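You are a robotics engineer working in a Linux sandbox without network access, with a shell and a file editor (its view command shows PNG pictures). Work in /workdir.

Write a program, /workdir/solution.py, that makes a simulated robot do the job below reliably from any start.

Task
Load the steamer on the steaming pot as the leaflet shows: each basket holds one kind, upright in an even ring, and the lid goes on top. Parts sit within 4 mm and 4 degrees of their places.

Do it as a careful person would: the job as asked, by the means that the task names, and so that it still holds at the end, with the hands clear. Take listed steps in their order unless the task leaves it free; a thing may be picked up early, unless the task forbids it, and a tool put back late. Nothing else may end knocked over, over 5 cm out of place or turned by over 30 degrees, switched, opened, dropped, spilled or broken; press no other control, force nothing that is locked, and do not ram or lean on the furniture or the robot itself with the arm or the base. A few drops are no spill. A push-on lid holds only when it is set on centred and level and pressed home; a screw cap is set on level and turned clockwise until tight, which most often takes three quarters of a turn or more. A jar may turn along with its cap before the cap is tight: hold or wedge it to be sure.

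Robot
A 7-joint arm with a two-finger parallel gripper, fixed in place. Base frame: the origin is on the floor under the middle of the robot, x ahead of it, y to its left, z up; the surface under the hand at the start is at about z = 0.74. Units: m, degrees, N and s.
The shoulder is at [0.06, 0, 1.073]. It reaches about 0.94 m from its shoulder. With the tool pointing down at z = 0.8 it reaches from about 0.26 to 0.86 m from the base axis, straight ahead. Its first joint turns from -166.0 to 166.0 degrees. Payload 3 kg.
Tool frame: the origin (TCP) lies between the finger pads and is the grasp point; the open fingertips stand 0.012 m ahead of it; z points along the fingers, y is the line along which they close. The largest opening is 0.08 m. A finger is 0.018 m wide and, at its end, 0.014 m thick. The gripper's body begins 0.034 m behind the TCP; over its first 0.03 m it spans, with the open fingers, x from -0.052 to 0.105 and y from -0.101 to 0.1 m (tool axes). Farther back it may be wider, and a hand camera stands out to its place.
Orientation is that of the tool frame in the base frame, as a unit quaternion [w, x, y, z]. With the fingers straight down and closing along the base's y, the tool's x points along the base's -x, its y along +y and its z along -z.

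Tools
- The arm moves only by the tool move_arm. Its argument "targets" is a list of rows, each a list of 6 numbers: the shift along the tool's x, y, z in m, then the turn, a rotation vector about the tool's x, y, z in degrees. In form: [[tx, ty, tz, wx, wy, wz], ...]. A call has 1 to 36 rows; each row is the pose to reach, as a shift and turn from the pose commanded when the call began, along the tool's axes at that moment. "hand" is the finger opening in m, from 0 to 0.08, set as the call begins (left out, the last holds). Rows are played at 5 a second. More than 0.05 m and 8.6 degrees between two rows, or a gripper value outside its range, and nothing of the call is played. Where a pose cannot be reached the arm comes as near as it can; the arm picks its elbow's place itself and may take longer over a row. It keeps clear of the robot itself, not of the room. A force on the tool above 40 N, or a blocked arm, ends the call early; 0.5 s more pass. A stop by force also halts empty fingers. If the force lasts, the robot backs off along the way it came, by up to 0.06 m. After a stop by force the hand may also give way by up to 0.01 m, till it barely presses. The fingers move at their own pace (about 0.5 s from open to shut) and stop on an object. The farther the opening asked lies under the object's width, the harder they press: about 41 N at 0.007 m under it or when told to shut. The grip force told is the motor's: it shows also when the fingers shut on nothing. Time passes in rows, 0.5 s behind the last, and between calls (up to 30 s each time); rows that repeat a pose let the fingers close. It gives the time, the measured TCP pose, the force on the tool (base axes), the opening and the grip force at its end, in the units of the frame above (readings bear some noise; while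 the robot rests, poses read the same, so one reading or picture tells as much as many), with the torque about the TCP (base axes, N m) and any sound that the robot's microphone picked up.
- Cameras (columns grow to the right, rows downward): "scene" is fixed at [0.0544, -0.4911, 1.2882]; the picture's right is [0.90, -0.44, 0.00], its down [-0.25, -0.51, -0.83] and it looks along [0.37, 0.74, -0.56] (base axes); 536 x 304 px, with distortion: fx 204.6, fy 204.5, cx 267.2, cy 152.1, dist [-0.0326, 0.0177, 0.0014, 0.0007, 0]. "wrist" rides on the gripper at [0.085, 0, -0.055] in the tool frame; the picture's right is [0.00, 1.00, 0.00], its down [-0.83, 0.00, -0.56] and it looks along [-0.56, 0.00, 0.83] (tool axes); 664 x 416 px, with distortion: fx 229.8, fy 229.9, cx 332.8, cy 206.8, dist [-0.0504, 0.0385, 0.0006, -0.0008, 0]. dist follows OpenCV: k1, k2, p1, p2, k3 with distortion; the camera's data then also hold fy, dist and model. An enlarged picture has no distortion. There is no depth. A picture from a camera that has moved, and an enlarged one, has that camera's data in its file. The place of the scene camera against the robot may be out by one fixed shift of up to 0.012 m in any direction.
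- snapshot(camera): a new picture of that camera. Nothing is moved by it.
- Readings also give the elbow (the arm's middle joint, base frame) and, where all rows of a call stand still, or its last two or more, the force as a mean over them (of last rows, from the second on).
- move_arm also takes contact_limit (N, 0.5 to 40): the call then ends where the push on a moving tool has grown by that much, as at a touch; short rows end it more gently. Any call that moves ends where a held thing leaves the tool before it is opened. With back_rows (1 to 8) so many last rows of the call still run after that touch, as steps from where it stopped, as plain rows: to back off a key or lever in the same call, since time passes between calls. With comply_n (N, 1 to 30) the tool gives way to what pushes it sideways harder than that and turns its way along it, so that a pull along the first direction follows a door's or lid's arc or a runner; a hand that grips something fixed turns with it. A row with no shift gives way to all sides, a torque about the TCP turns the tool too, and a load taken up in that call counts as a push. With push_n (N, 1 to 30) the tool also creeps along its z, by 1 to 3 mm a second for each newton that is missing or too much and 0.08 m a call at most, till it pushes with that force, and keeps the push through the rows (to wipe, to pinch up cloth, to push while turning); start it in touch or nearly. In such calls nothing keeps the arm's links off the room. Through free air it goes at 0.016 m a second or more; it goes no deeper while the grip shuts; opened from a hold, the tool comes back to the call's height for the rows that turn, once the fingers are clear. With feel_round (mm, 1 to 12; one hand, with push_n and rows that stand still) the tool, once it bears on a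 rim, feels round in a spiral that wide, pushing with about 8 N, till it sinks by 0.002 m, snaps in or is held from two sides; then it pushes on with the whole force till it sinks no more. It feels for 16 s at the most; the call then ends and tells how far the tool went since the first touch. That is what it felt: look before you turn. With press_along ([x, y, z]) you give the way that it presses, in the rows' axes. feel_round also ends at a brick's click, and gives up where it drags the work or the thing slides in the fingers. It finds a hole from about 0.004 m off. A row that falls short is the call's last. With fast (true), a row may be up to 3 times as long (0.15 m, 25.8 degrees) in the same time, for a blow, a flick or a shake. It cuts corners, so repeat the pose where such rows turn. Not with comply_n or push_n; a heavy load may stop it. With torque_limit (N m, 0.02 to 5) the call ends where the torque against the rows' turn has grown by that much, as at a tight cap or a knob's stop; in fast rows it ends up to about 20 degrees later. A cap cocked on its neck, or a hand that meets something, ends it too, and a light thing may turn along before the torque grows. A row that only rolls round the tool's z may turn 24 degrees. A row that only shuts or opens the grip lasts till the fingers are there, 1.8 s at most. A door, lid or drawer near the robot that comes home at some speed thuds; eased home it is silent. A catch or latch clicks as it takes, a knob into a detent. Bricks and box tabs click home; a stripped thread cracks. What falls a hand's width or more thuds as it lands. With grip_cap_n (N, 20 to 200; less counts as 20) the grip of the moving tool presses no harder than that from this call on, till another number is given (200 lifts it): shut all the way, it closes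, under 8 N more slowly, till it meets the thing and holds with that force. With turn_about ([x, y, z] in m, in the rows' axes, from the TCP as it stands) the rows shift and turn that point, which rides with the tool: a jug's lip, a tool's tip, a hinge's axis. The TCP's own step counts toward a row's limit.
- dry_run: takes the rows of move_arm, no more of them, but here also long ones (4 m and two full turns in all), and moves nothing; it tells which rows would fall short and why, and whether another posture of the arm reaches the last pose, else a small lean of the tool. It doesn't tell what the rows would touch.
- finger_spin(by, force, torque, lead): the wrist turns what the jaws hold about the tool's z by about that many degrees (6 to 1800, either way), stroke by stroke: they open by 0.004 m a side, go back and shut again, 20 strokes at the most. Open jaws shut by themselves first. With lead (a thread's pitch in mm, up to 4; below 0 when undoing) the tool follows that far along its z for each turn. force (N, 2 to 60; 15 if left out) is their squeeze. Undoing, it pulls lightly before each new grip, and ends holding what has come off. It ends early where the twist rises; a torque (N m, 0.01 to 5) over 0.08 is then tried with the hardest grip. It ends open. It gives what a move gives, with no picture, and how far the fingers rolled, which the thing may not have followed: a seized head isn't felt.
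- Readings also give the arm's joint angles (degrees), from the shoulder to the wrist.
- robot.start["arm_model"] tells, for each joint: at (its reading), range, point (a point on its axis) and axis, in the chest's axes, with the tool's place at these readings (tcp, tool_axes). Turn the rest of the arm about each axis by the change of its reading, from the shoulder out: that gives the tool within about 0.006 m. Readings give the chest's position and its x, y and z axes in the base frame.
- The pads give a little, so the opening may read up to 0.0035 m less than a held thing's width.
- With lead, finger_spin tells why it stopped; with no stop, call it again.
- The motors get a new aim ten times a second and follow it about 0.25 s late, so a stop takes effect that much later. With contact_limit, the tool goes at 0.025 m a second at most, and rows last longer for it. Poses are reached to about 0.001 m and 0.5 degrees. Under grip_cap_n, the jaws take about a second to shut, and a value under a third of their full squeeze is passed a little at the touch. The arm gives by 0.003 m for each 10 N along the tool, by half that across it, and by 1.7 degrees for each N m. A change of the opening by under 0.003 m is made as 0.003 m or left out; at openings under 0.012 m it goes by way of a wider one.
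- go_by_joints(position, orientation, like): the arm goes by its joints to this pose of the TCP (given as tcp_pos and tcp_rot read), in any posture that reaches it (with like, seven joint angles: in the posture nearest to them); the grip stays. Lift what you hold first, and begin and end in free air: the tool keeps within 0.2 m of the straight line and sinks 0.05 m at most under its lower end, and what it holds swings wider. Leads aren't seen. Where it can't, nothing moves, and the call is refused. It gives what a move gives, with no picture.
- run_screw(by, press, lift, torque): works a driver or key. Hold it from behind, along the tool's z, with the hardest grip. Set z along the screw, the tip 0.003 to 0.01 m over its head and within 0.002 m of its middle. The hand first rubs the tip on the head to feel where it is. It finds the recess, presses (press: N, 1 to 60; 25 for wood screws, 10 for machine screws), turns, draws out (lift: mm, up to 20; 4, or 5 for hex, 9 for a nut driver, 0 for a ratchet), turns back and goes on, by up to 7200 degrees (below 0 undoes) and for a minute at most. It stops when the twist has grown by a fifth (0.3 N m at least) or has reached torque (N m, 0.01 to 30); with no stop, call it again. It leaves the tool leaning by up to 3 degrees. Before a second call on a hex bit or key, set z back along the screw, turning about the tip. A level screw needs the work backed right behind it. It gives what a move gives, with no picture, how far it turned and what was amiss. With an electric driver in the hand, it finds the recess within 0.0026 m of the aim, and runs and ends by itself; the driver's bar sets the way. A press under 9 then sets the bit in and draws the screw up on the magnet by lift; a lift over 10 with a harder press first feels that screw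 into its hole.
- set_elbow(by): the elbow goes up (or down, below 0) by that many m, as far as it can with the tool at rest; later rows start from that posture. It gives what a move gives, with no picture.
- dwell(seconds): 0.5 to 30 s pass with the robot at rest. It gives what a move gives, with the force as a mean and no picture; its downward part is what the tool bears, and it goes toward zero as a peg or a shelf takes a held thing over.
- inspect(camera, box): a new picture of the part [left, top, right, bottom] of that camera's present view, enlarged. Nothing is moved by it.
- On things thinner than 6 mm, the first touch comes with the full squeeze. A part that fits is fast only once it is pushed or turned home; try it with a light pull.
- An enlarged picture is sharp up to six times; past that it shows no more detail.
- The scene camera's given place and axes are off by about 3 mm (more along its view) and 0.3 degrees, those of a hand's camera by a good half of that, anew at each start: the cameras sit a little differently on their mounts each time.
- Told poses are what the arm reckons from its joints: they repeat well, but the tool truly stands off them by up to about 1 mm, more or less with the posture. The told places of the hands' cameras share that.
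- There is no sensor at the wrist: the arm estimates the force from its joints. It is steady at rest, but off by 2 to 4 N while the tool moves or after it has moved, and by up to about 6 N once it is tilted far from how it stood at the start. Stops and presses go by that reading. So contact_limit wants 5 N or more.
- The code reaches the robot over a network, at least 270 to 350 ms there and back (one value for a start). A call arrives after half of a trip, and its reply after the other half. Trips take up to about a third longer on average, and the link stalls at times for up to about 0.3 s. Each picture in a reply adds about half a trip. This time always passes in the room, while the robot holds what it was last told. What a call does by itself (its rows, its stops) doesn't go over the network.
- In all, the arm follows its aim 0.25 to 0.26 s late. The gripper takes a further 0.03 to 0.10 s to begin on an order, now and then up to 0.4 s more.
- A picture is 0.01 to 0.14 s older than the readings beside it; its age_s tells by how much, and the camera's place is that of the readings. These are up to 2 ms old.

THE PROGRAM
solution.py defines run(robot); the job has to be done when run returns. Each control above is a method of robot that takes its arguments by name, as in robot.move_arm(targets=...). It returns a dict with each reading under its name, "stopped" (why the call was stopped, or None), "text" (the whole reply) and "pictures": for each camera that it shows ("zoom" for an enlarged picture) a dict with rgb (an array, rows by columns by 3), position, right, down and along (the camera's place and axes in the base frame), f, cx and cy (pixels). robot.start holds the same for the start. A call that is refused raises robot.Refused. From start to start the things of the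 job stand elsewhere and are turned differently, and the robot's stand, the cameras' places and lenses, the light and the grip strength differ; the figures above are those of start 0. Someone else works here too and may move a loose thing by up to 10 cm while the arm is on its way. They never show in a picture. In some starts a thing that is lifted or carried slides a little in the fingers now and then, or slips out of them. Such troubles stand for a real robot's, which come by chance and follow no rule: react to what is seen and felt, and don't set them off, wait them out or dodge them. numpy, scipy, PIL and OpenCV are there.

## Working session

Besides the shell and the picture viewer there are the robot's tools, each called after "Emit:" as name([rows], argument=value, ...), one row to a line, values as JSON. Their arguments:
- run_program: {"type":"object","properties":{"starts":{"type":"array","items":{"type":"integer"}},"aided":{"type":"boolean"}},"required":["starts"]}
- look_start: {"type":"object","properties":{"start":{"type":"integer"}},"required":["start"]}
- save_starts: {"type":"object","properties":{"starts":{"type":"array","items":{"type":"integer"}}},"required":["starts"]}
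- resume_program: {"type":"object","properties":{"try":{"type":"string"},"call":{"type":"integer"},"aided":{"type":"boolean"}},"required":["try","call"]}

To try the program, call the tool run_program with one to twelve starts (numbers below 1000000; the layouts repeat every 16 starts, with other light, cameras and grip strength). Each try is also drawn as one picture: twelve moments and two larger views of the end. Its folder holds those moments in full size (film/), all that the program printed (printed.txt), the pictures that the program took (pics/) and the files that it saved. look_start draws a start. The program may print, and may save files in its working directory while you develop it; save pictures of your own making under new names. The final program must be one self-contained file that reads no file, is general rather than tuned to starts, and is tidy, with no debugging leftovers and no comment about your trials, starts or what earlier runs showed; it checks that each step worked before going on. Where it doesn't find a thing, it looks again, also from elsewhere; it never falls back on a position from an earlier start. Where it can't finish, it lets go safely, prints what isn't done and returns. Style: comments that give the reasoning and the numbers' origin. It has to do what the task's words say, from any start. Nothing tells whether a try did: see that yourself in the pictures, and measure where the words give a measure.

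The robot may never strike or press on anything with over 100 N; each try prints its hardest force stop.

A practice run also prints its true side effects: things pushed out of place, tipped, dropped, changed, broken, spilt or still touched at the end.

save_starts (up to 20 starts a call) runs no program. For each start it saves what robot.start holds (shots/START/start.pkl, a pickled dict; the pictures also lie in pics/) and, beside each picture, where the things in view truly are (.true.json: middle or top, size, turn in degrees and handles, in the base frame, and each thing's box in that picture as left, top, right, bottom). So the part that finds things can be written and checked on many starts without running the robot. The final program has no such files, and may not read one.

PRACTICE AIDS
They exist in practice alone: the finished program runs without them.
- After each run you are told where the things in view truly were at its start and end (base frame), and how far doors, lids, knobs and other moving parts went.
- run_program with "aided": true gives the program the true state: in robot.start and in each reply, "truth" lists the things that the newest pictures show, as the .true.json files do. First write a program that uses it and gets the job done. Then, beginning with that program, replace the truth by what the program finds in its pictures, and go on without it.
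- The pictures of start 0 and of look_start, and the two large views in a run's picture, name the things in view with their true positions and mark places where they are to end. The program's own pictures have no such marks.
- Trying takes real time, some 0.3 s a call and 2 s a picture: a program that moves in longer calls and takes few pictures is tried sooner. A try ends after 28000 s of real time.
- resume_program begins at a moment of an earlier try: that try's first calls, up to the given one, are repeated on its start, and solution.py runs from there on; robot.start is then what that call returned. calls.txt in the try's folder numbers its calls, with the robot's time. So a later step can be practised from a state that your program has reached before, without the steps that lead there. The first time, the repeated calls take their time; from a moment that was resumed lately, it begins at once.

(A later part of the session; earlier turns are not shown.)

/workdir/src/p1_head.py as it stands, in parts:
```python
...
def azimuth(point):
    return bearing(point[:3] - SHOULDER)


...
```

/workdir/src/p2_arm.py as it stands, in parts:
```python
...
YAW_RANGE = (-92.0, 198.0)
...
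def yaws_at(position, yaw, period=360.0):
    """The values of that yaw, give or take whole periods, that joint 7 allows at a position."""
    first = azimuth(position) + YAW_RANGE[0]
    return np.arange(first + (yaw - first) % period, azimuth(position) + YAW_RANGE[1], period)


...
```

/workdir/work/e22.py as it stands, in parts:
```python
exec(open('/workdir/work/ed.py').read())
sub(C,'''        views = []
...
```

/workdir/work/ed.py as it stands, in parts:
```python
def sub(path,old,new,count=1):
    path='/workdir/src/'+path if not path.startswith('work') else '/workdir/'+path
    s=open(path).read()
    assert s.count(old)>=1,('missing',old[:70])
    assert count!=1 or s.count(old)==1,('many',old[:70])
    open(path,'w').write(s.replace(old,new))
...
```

```bash
cd /workdir && sed -n 400,760p src/p5_job.py
```

```text
        arm.hand(opening)
        self.travel(backed(grip, APPROACH))
        self.confirm(thing)
        self.move(grip, step=0.01, contact_limit=10)
        self.confirm(thing)
        self.close_on(thing)
        self.held, self.source = into_tool(thing, arm.pose), arm.pose
        if thing.kind in DUMPLINGS:     # closing centres it between the pads
            self.held.foot[1] -= self.held.middle[1]
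        self.scene.remove(thing)
        self.move(backed(arm.pose, APPROACH), step=0.015)

    def let_go(self, pose, opening):
        """Lower the held part to a pose of the tool, open and leave.  Gives the part as it was left."""
        self.move(backed(pose, 0.012), step=0.01, contact_limit=10)
        # A touch in the last stretch is the part meeting what it is to stand on.
        self.arm.follow([pose], step=0.004, contact_limit=8)
        thing, self.held = out_of_tool(self.held, self.arm.pose), None
        self.arm.hand(opening)
        self.move(backed(self.arm.pose, APPROACH), step=0.015)
        return thing


# ---------------------------------------------------------------------------------------------
# The job
# ---------------------------------------------------------------------------------------------

# With its fingers at the table, the hand can pitch from -25 (camera down) to 45 degrees, and a
# few millimetres higher up to 55.
PITCHES = np.arange(-25, 56, 5.0)
WALL_GRIP = (75.7 * MM, 41 * MM)    # middle of a basket's wall, 15 mm under its rim
KNOB_GRIP = 49 * MM                 # the fingertips stay 3 mm over the lid's dome
RING_SLACK = 2 * MM                 # half of what is allowed; the basket's own error comes on top


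def misplacement(piece, places):
    """How far a dumpling is from each place.  A degree of tilt counts as a mm, and heights are
    measured to 3 mm."""
    off = piece.foot - places
    return (np.linalg.norm(off[:, :2], axis=1) + np.maximum(np.abs(off[:, 2]) - 3 * MM, 0)
            + piece.tilt * MM)


def awkwardness(piece):
    """What speaks against letting a dumpling, given in tool axes, go at each of PITCHES.  Within
    its tipping angle it rights itself; beyond that it is best laid on its side."""
    kind = piece.kind
    upward = axes_of(PITCHES[:, None] * [0, 0, 0, 0, 1, 0])[:, 2]
    tilts = np.degrees(np.arccos(np.clip(upward @ piece.axis, -1, 1)))
    return np.abs(PITCHES) / 40 + np.where(tilts < kind.tipping, 7 * (tilts / kind.tipping) ** 2,
                                           15 + np.abs(tilts - kind.lying) / 12)


class Job(Worker):
    """The leaflet's steps."""

    # -- dumplings -----------------------------------------------------------------------------

    def plan_grip(self, piece, pitches=PITCHES):
        """The best (pose, opening) at which to take a dumpling so that it can be stood upright."""
        options = []
        for yaw, pitch in itertools.product(yaws_at(piece.foot, bearing(piece.axis), 10), pitches):
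            pose = make_pose(piece.grip_point, yaw, pitch)
            side = axes_of(pose)[:, 1]
            # Pads that do not meet it square hold it poorly; that serves only to get it clear.
            skew = abs(side @ piece.axis)
            cost = self.turning(yaw) + 4 * skew + 10 * (skew >= SQUARE) + abs(pitch) / 40
            if piece.tilt < UPRIGHT:
                cost += abs(pitch) / 12 + 1.5 * (abs(pitch) > 10)
            else:
                cost += awkwardness(into_tool(piece, pose)).min()
            # The pads reach 12 mm past the TCP; the waist best lies about halfway there.
            options += [(cost + 0.4 * i + 0.8 * j, backed(pose, back), piece.width(side) + spare)
                        for i, back in enumerate(mm(5, 7, 9)) for j, spare in enumerate(mm(14, 6))]
        return self.cheapest(options, lambda pose, opening: self.tightness(
            pose, hand_points(opening), piece, least=0.0 if piece in self.scene.loaded else 3 * MM))

    def plan_tight_grip(self, piece):
        """A (pose, opening) that draws out a dumpling which is hemmed in or barely in reach.  The
        hand may lean any way, take it with the corners of the pads (9 mm to the side, 12 mm ahead),
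        and open so wide that one finger sweeps it in from beside the middle."""
        def grip(choice):
            pose, hold = make_pose(piece.grip_point, *choice[:3]), choice[3:] * MM
            axes = axes_of(pose)
            opening = round(piece.width(axes[:, 1]) + 2 * abs(hold[1]) + 6 * MM, 3)
            return shifted(pose, -axes @ hold), opening

        def drawback(choice):
            """In mm of room: 6 are enough, and a poorer hold is worth a fraction of one."""
            pose, opening = grip(choice)
            room = min(self.room(way_in(pose), hand_points(opening), piece), 6 * MM,
                       WRIST_REACH[1] + 3 * MM - stretch(pose), 0.083 - opening)
            if room < 0 or not self.arm_fits(pose):
                room = min(room, 0) - 10 * MM
            return (np.linalg.norm((choice[3:] - [0, 0, 6]) * [0.2, 0.04, 0.2])
                    + 4 * abs(axes_of(pose)[:, 1] @ piece.axis) - room / MM)

        options = []
        for yaw in yaws_at(piece.foot, azimuth(piece.foot) + 50, 70):
            bounds = [(yaw - 35, yaw + 35), (-35, 60), (-20, 20), (-11, 11), (-20, 20), (3, 15)]
            best = differential_evolution(drawback, bounds, maxiter=50, popsize=8, seed=0, polish=False)
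            options.append((best.fun, *grip(best.x)))
        return self.cheapest(options, lambda pose, opening: self.tightness(
            pose, hand_points(opening), piece, least=1.5 * MM))

    def take_dumpling(self, piece):
        pictures = self.measure(piece)
        if piece in self.scene.loose:
            self.scene.note_neighbours(piece, pictures)
        plan = self.plan_grip(piece) or self.plan_tight_grip(piece)
        if not plan:
            raise self.unavailable(piece, "leaves the hand no room")
        self.take(piece, *plan)

    def release_pose(self, spot, yaw, pitch, drop):
        """The pose that holds the dumpling's middle over a spot, its lowest point that far up."""
        piece = out_of_tool(self.held, make_pose(np.zeros(3), yaw, pitch))
        return make_pose(spot + drop * UP - [*piece.middle[:2], piece.lowest], yaw, pitch)

    def set_aside(self):
        """Put the held dumpling on a free spot, as nearly upright as the hand can turn it."""
        opening = self.arm.opening + 16 * MM
        points, costs, options = hand_points(opening), awkwardness(self.held), []
        for spot, against in self.scene.free_spots(self.arm.pose[:3]):
            for yaw, k in itertools.product(yaws_at(spot, azimuth(spot), 30), np.argsort(costs)[:7]):
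                pose = self.release_pose(spot, yaw, PITCHES[k], 0.0)
                options += [(costs[k] + against + self.turning(yaw) + drop / (4 * MM),
                             shifted(pose, drop * UP), spot) for drop in mm(1.5, 4, 7, 10)]

        def trouble(pose, spot):
            piece, cost = out_of_tool(self.held, pose), self.tightness(pose, points)
            if piece.tilt < piece.kind.tipping or cost == np.inf:
                return cost
            # To stand it up from there, the hand will have to lean right over toward its top.
            return cost + min([10] + [
                self.tightness(make_pose(spot + 0.02 * UP, yaw, pitch), points)
                for turn, pitch in ((180, -25), (0, 45))
                for yaw in yaws_at(spot, bearing(piece.axis) + turn)])

        plan = self.cheapest(options, trouble)
        if not plan:
            raise Setback(f"there is no free spot for a {self.held.kind.name}")
        self.travel(backed(plan[0], APPROACH))
        piece = self.let_go(plan[0], opening)
        self.scene.loose.append(piece)
        return piece

    def set_in_basket(self, place):
        """Stand the held dumpling on its place, with the fingers along the ring."""
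        kind = self.held.kind
        opening = 2 * kind.radius + 4 * MM
        pitch = min(PITCHES, key=lambda pitch: out_of_tool(self.held, make_pose(UP, 0, pitch)).tilt)
        outward = bearing(place - self.scene.stack[-1].foot)
        options = [(self.turning(yaw), self.release_pose(place, yaw, pitch, 1 * MM))
                   for yaw in yaws_at(place, outward, 10)]
        points = hand_points(opening)
        plan = self.cheapest(options, lambda pose: self.tightness(pose, points, least=0.0, plenty=6 * MM))
        if not plan:
            return False
        self.travel(backed(plan[0], APPROACH))
        self.confirm(self.scene.stack[-1])
        if self.look_at_held().tilt > UPRIGHT:
            return False
        self.scene.loaded.append(self.let_go(self.release_pose(place, *plan[0][3:5], 1 * MM), opening))
        return True

    def bring(self, piece, place):
        """Bring a dumpling to its place; one that cannot be gripped from above, upright, is first
        stood on a free spot and gripped anew."""
        for _ in range(5):
            self.take_dumpling(piece)
            firm = np.linalg.norm(self.held.middle) < 8 * MM and abs(self.arm.pose[4]) < 12
            if firm and piece.tilt < UPRIGHT and self.set_in_basket(place):
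                return
            piece = self.set_aside()
        raise Setback(f"a {piece.kind.name} will not stand up")

    def candidates(self, kind, count=None):
        """The likeliest loose parts of a kind, no more of them than there can be."""
        return self.likeliest(thing for thing in self.scene.loose if thing.kind is kind)[:count]

    def supply(self, kind):
        """The dumplings of a kind on the table, then any that fell into a basket that stands there."""
        yield from self.candidates(kind)
        for basket in self.candidates(BASKET, len(LAYERS) + 1 - len(self.scene.stack)):
            fallen = dumplings_in(basket, kind, self.measure(basket))
            self.scene.loose += fallen
            yield from fallen

    def fetch(self, kind, place):
        """Bring the first dumpling of a kind that the hand can get at to a place."""
        for piece in self.supply(kind):
            with contextlib.suppress(Unavailable):
                return self.bring(piece, place)
        raise Setback(f"no {kind.name} is to be had")

    def clear_round_pot(self):
        """Move away the dumplings that the hand could not get at beside the growing steamer."""
        scene, built = self.scene, self.scene.stack
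        pot = built[0]
        for baskets, (kind, count) in list(enumerate(LAYERS, 1))[len(built) - 1:]:
            for piece in self.candidates(kind, count):
                scene.stack = [pot] + [Thing(BASKET, pot.at(POT.height + i * BASKET.height), UP)
                                       for i in range(baskets)]
                hemmed = apart(piece.foot, pot.foot) < 0.15 or (
                    apart(piece.foot, pot.foot) < 0.32 and not self.plan_grip(piece, [0.0]))
                scene.stack = built
                if hemmed:
                    self.take_dumpling(piece)
                    self.set_aside()

    def look_into_basket(self, kind, count):
        """Measure the top basket's dumplings; gives its places, and how far each is from each."""
        scene, basket = self.scene, self.scene.stack[-1]
        pictures = self.measure(basket)
        places = basket.at(BASKET_FLOOR) + RING_RADIUS * heading(
            basket.turn + (np.arange(count) + 0.5) * 360 / count)
        scene.loaded = dumplings_in(basket, kind, pictures)
        doubtful = [piece for piece in scene.loaded if self.fit_lying(pictures, piece) < 0.5
                    or misplacement(piece, places).min() > RING_SLACK]
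        for piece in doubtful:
            if self.fit_lying(self.two_views(piece), piece) <= CREDIBLE:
                scene.remove(piece)
        return places, np.reshape([misplacement(piece, places) for piece in scene.loaded], (-1, count))

    def fill(self, kind, count):
        """Load the top basket, looking after each dumpling whether all stand on their places."""
        scene, corrections = self.scene, 0
        for _ in range(count + 6):
            places, errors = self.look_into_basket(kind, count)
            pairs = sorted(zip(*linear_sum_assignment(errors)), key=lambda pair: -errors[pair])
            # A ring that keeps needing help is given a little more slack.
            if pairs and errors[pairs[0]] > RING_SLACK * (1 if corrections < 2 else 1.5):
                corrections += 1
                self.bring(scene.loaded[pairs[0][0]], places[pairs[0][1]])
            elif len(pairs) == count:
                return
            else:
                self.fetch(kind, places[min(set(range(count)) - {place for _, place in pairs})])
        raise Setback(f"the ring of {kind.name}s is not even")

    # -- baskets and lid -----------------------------------------------------------------------

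    def seat(self, kind):
        """Where the next part belongs: on the pot's axis, as far as the part under it lets it."""
        pot, top = self.scene.stack[0], self.scene.stack[-1]
        foot = top.at(top.kind.height - FOOT_DEPTH)
        foot[:2] += np.clip(pot.foot[:2] - foot[:2], -0.8 * MM, 0.8 * MM)
        return Thing(kind, foot, UP, pot.turn)

    def seating_pose(self, part, pose, seat, turn):
        """The pose of the tool after the motion that turns the part by that much about the
        vertical, levels it and puts it on its seat."""
        rotation = (Rotation.from_rotvec(turn * UP, degrees=True)
                    * Rotation.from_rotvec(np.cross(part.axis, UP))).as_matrix()
        return pose_from(seat.foot + rotation @ (pose[:3] - part.foot), rotation @ axes_of(pose),
                         pose[3] + turn)

    def move_onto(self, part, seat):
        """Carry a basket by its wall, or the lid by its knob, and set it on its seat."""
        basket = part.kind is BASKET
        opening = 0.03 if basket else 0.05
        points, options = hand_points(opening), []
        for yaw, side in itertools.product(yaws_at(part.foot, 0, 10), (-1, 1) if basket else (0,)):
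            axes = Rotation.from_rotvec(np.cross(UP, part.axis)).as_matrix() @ axes_of(make_pose(UP, yaw))
            grip = pose_from(part.at(WALL_GRIP[1] if basket else KNOB_GRIP)
                             + side * WALL_GRIP[0] * axes[:, 1], axes, yaw)
            for end in yaws_at(seat.foot, yaw + (seat.turn - part.turn) * basket, 180 if basket else 30):
                options.append((self.turning(yaw) + abs(end - yaw) / 200, grip,
                                self.seating_pose(part, grip, seat, end - yaw)))
        plan = self.cheapest(options, lambda *poses: sum(
            self.tightness(pose, points, part, plenty=0.025) for pose in poses))
        if not plan:
            raise Setback(f"the hand has no room at the {part.kind.name}")
        self.take(part, plan[0], opening)
        hover = backed(plan[1], HOVER)
        # With the part held 2 cm aside, the camera sees past it to the rim that it is to sit on.
        self.travel(shifted(hover, -0.02 * axes_of(hover)[:, 0]))
        self.confirm(self.scene.stack[-1])
        self.move(hover)
        part = self.look_at_held()
        pose = self.seating_pose(part, self.arm.pose, seat, wrap(seat.turn - part.turn, 180) * basket)
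        self.move(shifted(pose, 0.02 * UP))
        part = self.let_go(pose, opening)
        self.scene.loose.append(part)
        return part

    def add_to_stack(self, kind):
        """Set the next basket or the lid on the steamer, again if need be, till it sits true."""
        scene = self.scene
        seat = self.seat(kind)
        left = len(LAYERS) + 1 - len(scene.stack) if kind is BASKET else 1
        spare = self.candidates(kind, left)
        # If one is missing from the table, it was left on the steamer when something went wrong.
        if len(spare) < left:
            spare = [self.seek(seat.moved(FOOT_DEPTH / 2 * UP), leeway(70, 70, 6), 5)]
            scene.loose += spare
        else:
            self.clear_round_pot()
        part = min(spare, key=lambda thing: apart(thing.foot, seat.foot))
        for attempt in range(5):
            pictures = self.measure(part)
            if kind is BASKET:
                part.turn = slat_direction(pictures, part)[0]
            # A third of the 4 mm and 4 degrees allowed, since the dumplings' errors come on top.
            slack = 1.3 if attempt < 3 else 2.5
            if (apart(part.foot, seat.foot) < slack * MM and abs(part.foot[2] - seat.foot[2]) < 2.5 * MM
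                    and part.tilt < 1.5 and (kind is LID or abs(wrap(part.turn - seat.turn, 180)) < slack)):
                part.turn = seat.turn + wrap(part.turn - seat.turn, 180)
                scene.remove(part)
                scene.stack.append(part)
                scene.loaded = []
                return
            part = self.move_onto(part, seat)
        raise Setback(f"the {kind.name} will not sit true")

    # -- the whole -----------------------------------------------------------------------------

    def free_hand(self):
        """Draw back, and put down whatever the hand still holds."""
        arm = self.arm
        arm.follow([within_reach(backed(arm.pose, HOVER))], step=0.015)
        if self.held and self.held.kind in DUMPLINGS:
            self.set_aside()
        elif self.held:
            self.travel(backed(self.source, APPROACH))
            self.let_go(self.source, arm.opening + 0.025)

    def steps(self):
        for number, (kind, count) in enumerate(LAYERS, 1):
            yield f"basket {number}", partial(self.add_to_stack, BASKET)
            yield f"the ring of {count} {kind.name}s", partial(self.fill, kind, count)
        yield "the lid", partial(self.add_to_stack, LID)


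def run(robot):
    job = Job(robot)
    steps = list(job.steps())
    setbacks, surveyed = 0, False
    while steps and setbacks < 16:
        try:
            if not surveyed:
                if setbacks:
                    job.free_hand()
                job.survey()
                surveyed = True
            steps[0][1]()
            steps.pop(0)
        except (Setback, robot.Refused) as why:
            print(f"At {steps[0][0]}: {why}; looking again.")
            setbacks, surveyed = setbacks + 1, False
    if steps:
        with contextlib.suppress(Setback, robot.Refused):
            job.free_hand()
        print("Not done: " + ", ".join(name for name, _ in steps) + ".")
    else:
        print("The steamer is loaded.")
```

```bash
cd /workdir && cat work/t30.py work/w.py work/ed.py work/dev.py work/mk.sh work/t24.py; ls runs* work | head -120
```

```text
exec(open('/workdir/work/w.py').read())
import sys,time
def show(j,p):
    t=time.time(); pl=j.plan_tight_grip(p)
    if not pl: print('  none %.0fs'%(time.time()-t),flush=True); return
    pose,op=pl; print('  yaw-az %.0f pitch %.0f roll %.0f'%(pose[3]-azimuth(p.foot),pose[4],pose[5]),'hold',(p.grip_point-pose[:3])@axes_of(pose)*1e3,'op',op,'room %.1f'%(1e3*j.room(way_in(pose),hand_points(op),p)),'stretch %.0f'%(1e3*stretch(pose)),j.arm.joints_for(pose).round(),'%.0fs'%(time.time()-t),flush=True)
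    return pl
def views(j,p):
    log=[]
    def fake(poses,**k): j.arm.pose=poses[-1]; log.append(len(poses))
    j.arm.follow=fake; j.arm.raise_elbow=lambda:0
    class Pic:
        def __init__(s): s.origin=j.camera.eye(j.arm.pose); s.pose=j.arm.pose
    j.camera.zoom=lambda *a:Pic()
    P=j.two_views(p); print('  views',[(round(q.pose[3]-azimuth(p.foot)),round(q.pose[4]),round(np.linalg.norm(q.origin-p.middle),3)) for q in P],'angle %.0f'%angle_between(*[unit(q.origin-p.middle) for q in P]),log)
if __name__=='__main__':
  if sys.argv[1]=='far':
    j,R=job_of('022_start10',2); sc=j.scene; pot=sc.stack[0]; j.arm.pose=make_pose(pot.foot+[-.1,-.1,.3],azimuth(pot.foot)+40); j.arm.opening=.06
    p=min(sc.loose,key=lambda t:apart(t.foot,(.785,.474))); 
    for d in ((0,0),(.002,.002),(-.002,.003),(.003,-.003)):
        p.foot[:2]=np.add((.785,.474),d); j.arm.opening=.06; views(j,p); pl=show(j,p)
        if pl: j.arm.opening=pl[1]; j.travel(backed(pl[0],APPROACH))
  else:
    for name,xy in (('022_start10',(.363,.524)),('022_start11',(.371,.385))):
        j,R=job_of(name,2); sc=j.scene; pot=sc.stack[0]; j.arm.pose=make_pose(pot.foot+[-.1,-.1,.3],azimuth(pot.foot)+40); j.arm.opening=.06
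        B=sorted([t for t in sc.loose if t.kind is BASKET],key=lambda t:apart(t.foot,pot.foot))
        sc.loose=[t for t in sc.loose if t.kind is not WHITE and t not in B[:2]]
        p=Thing(GREEN,np.r_[xy,sc.height],UP); sc.loose.append(p); print(name); show(j,p)
        for kind,a in ((YELLOW,0),(YELLOW,55),(YELLOW,90),(WHITE,270)):
            p.kind=kind; p.foot=pot.foot+(.077+kind.radius)*heading(pot.turn+a); print(kind.name,a); show(j,p)
exec(open('/workdir/work/r.py').read())
def head(name,k=0):
    L=open('/workdir/runs/%s/dev.txt'%name).read().split('\n'); I=[i for i,x in enumerate(L) if 'SURVEY' in x]; l=L[I[k]]
    m=re.search(r'pot \[([^\]]*)\] tilt \S+ turn (\S+)',l)
    return vec(re.search(r'mount \[([^\]]*)\]',l)[1])*MM,int(re.search(r' p(\d+)',l)[1]),Thing(POT,vec(m[1])*MM,UP,float(m[2])),sum('STACKED' in x for x in L[:I[k]])
def blank(P,os=(.015,)): return P.without([P.pose[:3]+piece[piece[:,2]>-45*MM]@axes_of(P.pose).T for o in os for piece in hand_pieces(o-.004)[:5]],7)
def sweep_pics(R,p):
    out=[]
    while p>0:
        if 'wrist' in R.files[p-1]: out.append(blank(R.pic(p)))
        elif out: break
        p-=1
    return out[::-1]
def stack_of(pot,n): return [pot]+[Thing(BASKET,pot.at(.052+.048*i),UP,pot.turn) for i in range(n)]
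def job_of(name,baskets=0):
    mount,p,pot,_=head(name); R=Run(name,mount)
    class Rb: start=pickle.load(open('/workdir/shots/%s/start.pkl'%name.split('start')[1],'rb')); Refused=Exception
    j=Job(Rb); sc=j.scene; sc.height=pot.foot[2]; sv=Survey(sweep_pics(R,p),sc.height)
    sc.table,sc.slate,sc.stack=sv.table,sv.slate(),[pot]; sc.leaflet=sv.leaflet(pot)
    sc.loose=sv.bamboo()+[x for k in DUMPLINGS for x in sv.dumplings(k,sc.slate) if x.score>.45 and sc.leaflet.distance(x.middle)>0 and pot.distance(x.middle)>0]
    sc.clutter=sv.clutter([sc.slate,sc.leaflet,pot,*sc.loose]); sc.stack=stack_of(pot,baskets)
    return j,R
def sub(path,old,new,count=1):
    path='/workdir/src/'+path if not path.startswith('work') else '/workdir/'+path
    s=open(path).read()
    assert s.count(old)>=1,('missing',old[:70])
    assert count!=1 or s.count(old)==1,('many',old[:70])
    open(path,'w').write(s.replace(old,new))
def between(path,start,end,new):
    path='/workdir/src/'+path
    s=open(path).read(); i=s.index(start); j=s.index(end,i) if end else len(s)
    open(path,'w').write(s[:i]+new+s[j:])
H,A,S,C,J='p1_head.py','p2_arm.py','p3_see.py','p4_scene.py','p5_job.py'


# ---- development log ----
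import time as _time, pickle as _pickle, traceback as _tb
_log=open('dev.txt','w',buffering=1); _T0=_time.time(); _state={}
np.set_printoptions(precision=1,suppress=True,linewidth=200)
def _say(*a): print('%6.1f'%_state['arm'].reading['time'] if 'arm' in _state else '', 'c%d p%d'%(_state.get('calls',0),_state.get('pics',0)),*a,file=_log)
def _t(t): return '%s %s tilt %.1f turn %.1f'%(t.kind.name[:6],t.foot*1e3,t.tilt,t.turn)
def _p(p): return str(np.r_[p[:3]*1e3,p[3:]])
def _truth(t):
    T=[x for x in _state.get('truth') or [] if x['name'].split()[-1]==t.kind.name.split()[-1] and (t.kind not in DUMPLINGS or t.kind.name.split()[0] in x['name'])]
    if not T: return ''
    c=t.at(t.kind.height/2); x=min(T,key=lambda x:np.linalg.norm(c-x['centre']))
    return ' | err %s true tilt %s yaw %s'%((c-x['centre'])*1e3,x['tilt'],x['yaw']) if np.linalg.norm(c-x['centre'])<.05 else ''
def _wrap(cls,name,after):
    f=getattr(cls,name) if cls else globals()[name]
    def g(*a,**k):
        r=f(*a,**k); after(r,*a,**k); return r
    if cls: setattr(cls,name,g)
    else: globals()[name]=g
_wrap(Worker,'measure',lambda r,s,t,**k:_say('measure',_t(t),'ag %.2f'%_state['ag'],_truth(t)))
_wrap(Worker,'fit_lying',lambda r,s,p,t:r<.55 and _say(' fit_lying ag %.2f'%r,_t(t)))
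_wrap(Scene,'note_neighbours',lambda r,s,p,P:[_say(' NEIGHBOUR',_t(t),_truth(t)) for t in s.loose if t.score==0 and apart(t.foot,p.foot)<.09])
_wrap(Worker,'confirm',lambda r,s,t:_say(' confirm',t.kind.name[:6]+('+held' if s.held else ''),'ag %.2f'%_state['ag']))
_wrap(None,'agreement',lambda r,*a:_state.update(ag=r))
_wrap(Worker,'look_at_held',lambda r,s:_say(' held: mid',s.held.middle*1e3,'axis',s.held.axis*57.3,_t(r),'ag %.2f'%_state['ag'],'F',s.arm.reading['grip_force'],_truth(r)))
_wrap(Worker,'take',lambda r,s,t,g,o:_say(' took',_p(g),'open %.0f gap %.1f F %.1f'%(o*1e3,s.arm.opening*1e3,s.arm.reading['grip_force']),'Fs',_state.pop('Fs',''),'mid',s.held.middle*1e3,'J',s.arm.reading['joint angles']))
_wrap(Worker,'let_go',lambda r,s,p,o:_say(' let go',_p(p),_t(r),_truth(r)))
_wrap(Worker,'survey',lambda r,s:_say('SURVEY h %.1f mount'%(s.scene.height*1e3),s.camera.mount*1e3,_t(s.scene.stack[0]),_truth(s.scene.stack[0]),'\n   '+' '.join('%s(%.0f,%.0f)%.2f'%(t.kind.name[0],*t.foot[:2]*1e3,t.score) for t in s.scene.loose),(s.scene.clutter.gaps==0).sum()))
def _ring(r,s,kind,n):
    b=s.scene.stack[-1]; n=dict(LAYERS)[kind]; P=b.at(BASKET_FLOOR)+RING_RADIUS*heading(b.turn+(np.arange(n)+.5)*360/n)
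    _say('RING',' '.join('%s t%.0f'%((t.foot-min(P,key=lambda p:apart(p,t.foot)))*1e3,t.tilt) for t in s.scene.loaded))
_wrap(Job,'look_into_basket',_ring)
_wrap(Job,'add_to_stack',lambda r,s,k:_say('STACKED',(s.scene.stack[-1].foot-s.scene.stack[0].foot)*1e3,'turn %.1f'%(s.scene.stack[-1].turn-s.scene.stack[0].turn)))
def _tail(t): return repr('|'.join(l for l in t.split('\n')[8:] if not l.startswith(('joints allow','chest','elbow','joint angles')))[:300])
def _fol(r,s,poses,**k):
    if r: _say('STOP',r,'goal',_p(poses[-1]),'at',_p(s.pose),s.reading['joint angles'],s.reading['force'],_tail(s.reading['text']))
_wrap(Arm,'follow',_fol)
def _sb(r,s,*a):
    _say('SETBACK',*a,'ag %.2f'%_state.get('ag',0)); _state['sb']=_state.get('sb',0)+(type(s) is Setback)
    if _state['sb']>_state.get('maxsb',8): raise RuntimeError('too many setbacks')
_wrap(Setback,'__init__',_sb)
_wrap(Arm,'__init__',lambda r,s,robot:_state.update(arm=s))
class _Robot:
    def __init__(s,r): s.r=r; s.start=r.start; s.Refused=r.Refused
    def __getattr__(s,n):
        def g(**k):
            if _state.get('calls',0)>1500: raise RuntimeError('too many calls')
            r=getattr(s.r,n)(**k); _state['calls']=_state.get('calls',0)+1; _state['pics']=_state.get('pics',0)+(n in('snapshot','inspect'))
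            if n=='dwell' or n=='move_arm' and k.get('hand',1)<.0375 and r['grip_force']>.15: _state.setdefault('Fs',[]).append(r['grip_force'])
            if r.get('stopped') and not ('left the tool' in r['stopped'] and 1<r['grip_force']<4): _say('stopped',r['stopped'][:60],'F',r['grip_force'],'gap',r['finger_gap'])
            if r.get('truth'): _state['truth']=r['truth']
            if 'sound' in r['text'].lower() or 'heard' in r['text'].lower(): _say('SOUND',repr(r['text'][-200:]))
            return r
        return g
_run=run
def run(robot):
    try: _run(_Robot(robot))
    except Exception: _say(_tb.format_exc()); print(_tb.format_exc()[-600:])
    print('real %.0f'%(_time.time()-_T0))
cd /workdir; if [ "$1" = final ]; then cat src/p*.py > solution.py; else cat src/p*.py work/dev.py > solution.py; fi; python3 -m py_compile solution.py && wc -l solution.py; rm -rf __pycache__
exec(open('/workdir/work/w.py').read())
import time
for name,nb in (('019_start1',1),('019_start6',3)):
    j,R=job_of(name,nb); sc=j.scene; pot=sc.stack[0]; j.arm.pose=make_pose(pot.foot+[0,0,.3],azimuth(pot.foot)+40)
    keep=[t for t in sc.loose if apart(t.foot,pot.foot)>.17 and t.kind in DUMPLINGS][:6]
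    print(name,pot.foot,pot.turn,azimuth(pot.foot))
    for kind,ax in ((WHITE,UP),(YELLOW,UP),(YELLOW,heading(20))):
      for r in (0,.01):
        out=[]
        t=time.time()
        for a in range(0,360,45):
            p=Thing(kind,pot.foot+(.0765+kind.radius+r)*heading(pot.turn+a),ax.copy())
            p=p.moved([*(p.foot-p.middle)[:2],sc.height-p.lowest])
            if sc.slate.distance(p.middle*[1,1,0]+sc.height*UP)<.01: p=p.moved(.01*UP)
            sc.loose=keep+[p]
            pl=j.plan_grip(p,PITCHES,FIRM_HOLDS); tag='F'
            if not pl: pl=j.plan_grip(p,[-30,*PITCHES,60],SLIGHT_HOLDS); tag='s'
            if pl:
                h=into_tool(p,pl[0]); w=h.at(kind.waist)*1e3
                out.append('%s%.0f(%.0f,%.0f)'%(tag,pl[0][4],w[0],w[2]))
            else: out.append('--')
        print(kind.name[:6],'%.0f'%angle_between(ax,UP),r,' '.join(out),'%.0fs'%(time.time()-t))
runs:
002_start1
003_start1
004_start1
005_start1
006_start1
007_start4
007_start6
008_start1
010_start0
010_start1
010_start10
010_start14
010_start3
010_start5
010_start6
010_start9
011_start2
011_start4
012_start2
012_start4
013_start4
014_start4
015_start4
016_start4
017_start2
017_start4
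018_start0
018_start5
018_start6
018_start9
019_start1
019_start2
019_start6
019_start9
020_start2
020_start3
021_start7
021_start8
022_start10
022_start11

work:
a.png
b.png
collect.py
dev.py
e1.py
e19.py
e2.py
e20.py
e21.py
e22.py
ed.py
h.py
last.sh
lg.sh
lib0.py
m_scene0.png
m_scene1.png
m_wrist0.png
m_wrist1.png
mk.sh
mont.py
mounts.pkl
odd.py
panel1.png
panel10.png
panel1_wide.png
panel2.png
panel2_wide.png
panel3.png
panel3_wide.png
panel4.png
panel4_wide.png
panel5.png
panel5_wide.png
panel6.png
panel6_wide.png
panel7.png
panel7_wide.png
panel8.png
panel8_wide.png
panel9.png
pv.py
r.py
scn.py
show.py
slate_017_start2.pkl
slate_017_start4.pkl
slate_018_start0.pkl
slate_018_start5.pkl
slate_018_start6.pkl
slate_018_start9.pkl
src_018
src_019
t1.py
t10.py
t11.py
t12.py
t13.py
t14.py
t15.py
t16.py
t17.py
t19.py
t2.py
t20.py
t21.py
t22.py
t23.py
t24.py
t25.py
t26.py
t27.py
t28.py
t29.py
t3.py
t30.py
t4.py
```

```bash
cd /workdir && cat > work/e30.py <<'EOF'
exec(open('/workdir/work/ed.py').read())
sub(J,'''        for yaw in yaws_at(piece.foot, azimuth(piece.foot) + 50, 70):
            bounds = [(yaw - 35, yaw + 35), (-35, 60), (-20, 20), (-11, 11), (-20, 20), (3, 15)]
''','''        yaws = azimuth(piece.foot) + np.linspace(*YAW_RANGE, 5)
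        for sector in zip(yaws, yaws[1:]):
            bounds = [sector, (-35, 60), (-20, 20), (-11, 11), (-20, 20), (3, 15)]
''')
EOF
python3 work/e30.py && sh work/mk.sh && cat work/r.py && (timeout 280 python3 -u work/t30.py far & timeout 400 python3 -u work/t30.py pot > /tmp/pot.txt; wait; cat /tmp/pot.txt)
```

```text
2107 solution.py
exec(open('/workdir/work/h.py').read())
import json,re
from pv import pics,grid
def data(path):
    p=json.load(open(path.replace('.png','.json'))); p['rgb']=cv2.imread(path)[:,:,::-1].copy(); return p
class Run:
    def __init__(s,name,mount=np.zeros(6)):
        s.name=name; s.files=pics(name); s.mount=np.array(mount)
        st=pickle.load(open('/workdir/shots/%s/start.pkl'%name.split('start')[1],'rb'))
        class Rb: start=st
        s.arm=Arm(Rb); s.cam=Camera(s.arm)
        t=np.vstack([table_pixels(Picture(data(f),np.zeros(6))) for f in s.files[:6]])
        s.cast=np.r_[0,np.median(t[:,1:],0)-TABLE_HUE].astype(np.float32)
    def pic(s,n):
        d=data(s.files[n-1]); P=Picture(d,np.zeros(6)); u,_,v=np.linalg.svd(P.told_axes.T@s.cam.axes); tool=u@v
        P.pose=pose_from(P.told_origin-tool@s.cam.place,tool,0); P.remount(s.mount); P.colours-=s.cast; P.rgb=d['rgb']; return P
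def vec(s): return np.array([float(x) for x in s.split()])
  views [(42, -15, np.float64(0.22)), (162, 30, np.float64(0.2))] angle 48 [1, 5]
  yaw-az 49 pitch -29 roll -5 hold [ -1.43 -14.04  13.84] op 0.072 room 6.1 stretch 708 [ 31.  78.   1.  46.  29.  37. -70.] 21s
  views [(49, -15, np.float64(0.22)), (169, 30, np.float64(0.2))] angle 48 [1, 5]
  yaw-az 62 pitch -29 roll -18 hold [ 6.03  0.2  14.99] op 0.044 room 6.1 stretch 709 [ 32.  79.   1.  45.  31.  30. -82.] 20s
  views [(47, -15, np.float64(0.22)), (167, 30, np.float64(0.2))] angle 48 [1, 5]
  yaw-az 50 pitch -29 roll -5 hold [ -1.43 -15.47  14.35] op 0.075 room 6.0 stretch 709 [ 31.  78.   1.  45.  30.  38. -72.] 22s
  views [(50, -15, np.float64(0.22)), (-10, -15, np.float64(0.22))] angle 48 [1, 1]
  yaw-az 47 pitch -29 roll -5 hold [ -0.23 -16.73  12.97] op 0.077 room 6.0 stretch 709 [ 31.  78.   1.  46.  29.  37. -68.] 21s
022_start10
  yaw-az -47 pitch -28 roll -4 hold [ -3.27 -16.71  14.36] op 0.077 room 6.1 stretch 502 [ 65.  39.  -2. 113. -63.  26. 110.] 24s
yellow dumpling 0
  none 23s
yellow dumpling 55
  none 18s
yellow dumpling 90
  none 16s
white bun 270
  none 19s
022_start11
  yaw-az 144 pitch 51 roll 13 hold [-9.22 15.66 14.72] op 0.075 room 6.0 stretch 391 [  65.   31.   -2.  133. -101.   46.  -31.] 20s
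yellow dumpling 0
  none 20s
yellow dumpling 55
  none 20s
yellow dumpling 90
  none 15s
white bun 270
  none 17s
```

Emit:
run_program(starts=[10,8], aided=true)

```text
start 10: the program ran to its end; ended at 1127 s after 588 calls; force stops 0; side effects: none; picture: runs/023_start10/film.png
truly, at the start (base frame, m): steaming pot middle [0.456, 0.479, 0.77], turned -45.0 degrees; bamboo basket middle [0.329, 0.647, 0.768], turned -45.0 degrees; white bun middle [0.607, 0.304, 0.766], turned 24.0 degrees; white bun middle [0.505, 0.181, 0.766], turned 64.0 degrees; white bun middle [0.386, 0.176, 0.756], turned -12.0 degrees; white bun middle [0.459, 0.118, 0.756], turned -160.0 degrees; bamboo basket middle [0.241, 0.843, 0.768], turned 117.0 degrees; round green dumpling middle [0.785, 0.474, 0.754], turned -43.0 degrees; round green dumpling middle [0.408, 0.241, 0.76], turned 171.0 degrees; round green dumpling middle [0.548, 0.069, 0.754], turned 29.0 degrees; round green dumpling middle [0.301, 0.318, 0.754], turned 66.0 degrees; bamboo basket middle [0.198, 0.51, 0.768], turned 33.0 degrees; open yellow dumpling middle [0.794, 0.22, 0.755], turned -133.0 degrees; open yellow dumpling middle [0.671, 0.204, 0.765], turned 152.0 degrees; open yellow dumpling middle [0.332, 0.377, 0.755], turned 130.0 degrees; open yellow dumpling middle [0.741, 0.132, 0.755], turned 82.0 degrees
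truly, at the end (base frame, m): steaming pot middle [0.456, 0.479, 0.77], turned -45.0 degrees; bamboo basket middle [0.456, 0.48, 0.82], turned -44.0 degrees; bamboo basket middle [0.456, 0.48, 0.916], turned 135.0 degrees; bamboo basket middle [0.457, 0.479, 0.868], turned -44.0 degrees; bamboo lid middle [0.457, 0.479, 0.965], turned -48.0 degrees; leaflet middle [0.592, 0.689, 0.873], turned -47.0 degrees
At the ring of 4 green dumplings: no green dumpling is to be had; looking again.
The steamer is loaded.
real 888

start 8: the program ran to its end; ended at 1464 s after 782 calls; force stops 0; side effects: none; picture: runs/023_start8/film.png
truly, at the start (base frame, m): steaming pot middle [0.463, -0.427, 0.77], turned -133.0 degrees; bamboo basket middle [0.68, -0.333, 0.768], turned -134.0 degrees; white bun middle [0.317, -0.478, 0.766], turned 1.0 degrees; white bun middle [0.201, -0.684, 0.766], turned -4.0 degrees; white bun middle [0.187, -0.39, 0.756], turned -98.0 degrees; white bun middle [0.311, -0.638, 0.766], turned 86.0 degrees; bamboo basket middle [0.855, -0.198, 0.768], turned -4.0 degrees; round green dumpling middle [0.411, -0.784, 0.754], turned -66.0 degrees; round green dumpling middle [0.079, -0.518, 0.754], turned 27.0 degrees; round green dumpling middle [0.269, -0.788, 0.764], turned 172.0 degrees; round green dumpling middle [0.302, -0.321, 0.754], turned 16.0 degrees; bamboo basket middle [0.537, -0.214, 0.768], turned -53.0 degrees; open yellow dumpling middle [0.136, -0.727, 0.755], turned -146.0 degrees; open yellow dumpling middle [0.028, -0.631, 0.755], turned -28.0 degrees; open yellow dumpling middle [0.227, -0.44, 0.765], turned -110.0 degrees; open yellow dumpling middle [0.382, -0.241, 0.755], turned -141.0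 degrees
truly, at the end (base frame, m): steaming pot middle [0.463, -0.427, 0.77], turned -133.0 degrees; bamboo basket middle [0.463, -0.427, 0.868], turned -133.0 degrees; bamboo basket middle [0.463, -0.426, 0.916], turned 48.0 degrees; bamboo basket middle [0.463, -0.427, 0.82], turned -132.0 degrees; bamboo lid middle [0.463, -0.426, 0.965], turned -136.0 degrees; leaflet middle [0.655, -0.649, 0.873], turned -138.0 degrees; square board middle [0.265, -0.597, 0.745], turned -135.0 degrees
At the ring of 4 green dumplings: the green dumpling slipped out of the fingers; looking again.
At the ring of 5 yellow dumplings: the yellow dumpling slipped out of the fingers; looking again.
At the ring of 5 yellow dumplings: the yellow dumpling does not show in the hand; looking again.
At the ring of 5 yellow dumplings: the yellow dumpling slipped out of the fingers; looking again.
The steamer is loaded.
real 1144
```

```bash
cd /workdir && cat work/odd.py; python3 work/odd.py 023_start10 | cut -c1-260 | head -70; echo; python3 work/odd.py 023_start8 | cut -c1-260 | head -70
```

```text
import sys,re
# odd.py RUN [from to]: only the lines out of the ordinary, with the lines just before them
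L=[l.rstrip() for l in open('/workdir/runs/%s/dev.txt'%sys.argv[1]) if ' confirm ' not in l or float(l.split()[-1])<.6]
def odd(l):
    if re.search('SETBACK|NEIGH|STOP|SOUND|fit_lying|confirm',l): return True
    m=re.search(r'err \[([^\]]*)\]',l)
    if m and 'let go' not in l and 'SURVEY' not in l and max(abs(float(x)) for x in m[1].split())>2: return True
    if 'measure' in l and float(re.search(r'tilt (\S+)',l)[1])>2: return True
    if 'held' in l and 'ag' in l and float(re.search(r'ag (\S+)',l)[1])<.6: return True
    if 'Fs' in l and any(5<float(x)<15 for x in re.search(r'Fs \[([^\]]*)',l)[1].replace(',',' ').split()): return True
    if 'RING' in l and any(max(abs(float(x)) for x in v.split()[:2])>1.8 for v in re.findall(r'\[([^\]]*)\]',l)): return True
    return False
def fmt(l): return re.sub(r' +',' ',re.sub(r' J \[.*| turn \S+| yaw \S+','',l).replace('true tilt','tt').replace('[ ','['))[:210]
if len(sys.argv)>3:
    for l in L:
        try: t=float(l.split()[0])
        except Exception: t=last
        last=t
        if float(sys.argv[2])<=t<=float(sys.argv[3]): print(fmt(l))
else:
    for l in L:
        if odd(l): print(fmt(l))
 363.4 c200 p72 measure green [415.3 247.6 748.3] tilt 43.2 ag 1.00 | err [0.1 -0.2 -1.2] tt 44
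 595.5 c316 p106 fit_lying ag 0.11 green [548. 68. 740.] tilt 0.0
 595.5 c316 p106 SETBACK the green dumpling is not where it was ag 0.11
 611.4 c321 p108 SETBACK no green dumpling is to be had ag 0.98
 777.2 c405 p140 held: mid [-1.7 -75.2 18.7] axis [-0.3 -0.7 -57.3] basket [454. 478.8 914.4] tilt 0.6 ag 0.97 F 34.0 | err [0. -0.9 -2.6] tt 1
 811.6 c422 p146 measure yellow [782.8 230. 754.3] tilt 90.5 ag 0.78 | err [0.2 -0.5 -0.8] tt 90

 315.2 c179 p62 took [316.9 -477.3 765.5 32.8 0. 0. ] open 56 gap 37.4 F 1.6 Fs [12.6, 1.6] mid [0.2 0. 1.4]
 362.8 c206 p72 held: mid [-1.5 -75.2 16.8] axis [-0.2 -0.2 -57.3] basket [464.7 -425.3 867.9] tilt 0.2 ag 0.81 F 25.0 | err [0.7 0.6 -2.1] tt 0
 499.8 c265 p89 SETBACK the green dumpling slipped out of the fingers ag 0.98
 617.5 c314 p107 took [410.3 -776.7 758.3 -47.1 -23.9 -0.8] open 46 gap 33.0 F 1.9 Fs [1.7, 1.2, 2.0, 1.3, 10.6, 1.1, 2.4, 2.1] mid [-1.2 -0. 7.7]
 813.6 c424 p145 held: mid [-0.1 -75.4 17.5] axis [-0.1 -0.8 -57.3] basket [462.3 -426.4 914.9] tilt 0.9 ag 0.86 F 25.4 | err [-0.2 0.7 -2.1] tt 1
 981.6 c522 p176 SETBACK the yellow dumpling slipped out of the fingers ag 1.00
1050.1 c558 p191 fit_lying ag 0.54 yellow [459.7 -466.5 899.8] tilt 0.1
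1075.7 c573 p195 took [137. -726.2 756.5 -145.1 0. 0. ] open 45 gap 27.5 F 2.4 Fs [4.6, 4.2, 6.9, 0.7, 9.6, 1.7] mid [1.1 0. 3.6]
1083.6 c579 p198 SETBACK the yellow dumpling does not show in the hand ag 0.00
1092.4 c583 p199 SETBACK the yellow dumpling slipped out of the fingers ag 0.00
1166.3 c620 p215 measure yellow [150.7 -747. 753.7] tilt 89.6 ag 0.93 | err [1. 0.4 -1.2] tt 90
1196.2 c637 p219 measure yellow [182.1 -634.4 764.1] tilt 90.4 ag 0.97 | err [0.9 0.3 -1. ] tt 90
1265.0 c671 p225 took [197.9 -663.9 766.6 -77.2 0. 0. ] open 45 gap 26.9 F 1.9 Fs [17.1, 14.7, 0.9, 1.7, 1.5] mid [0.8 -0. 3.4]
```

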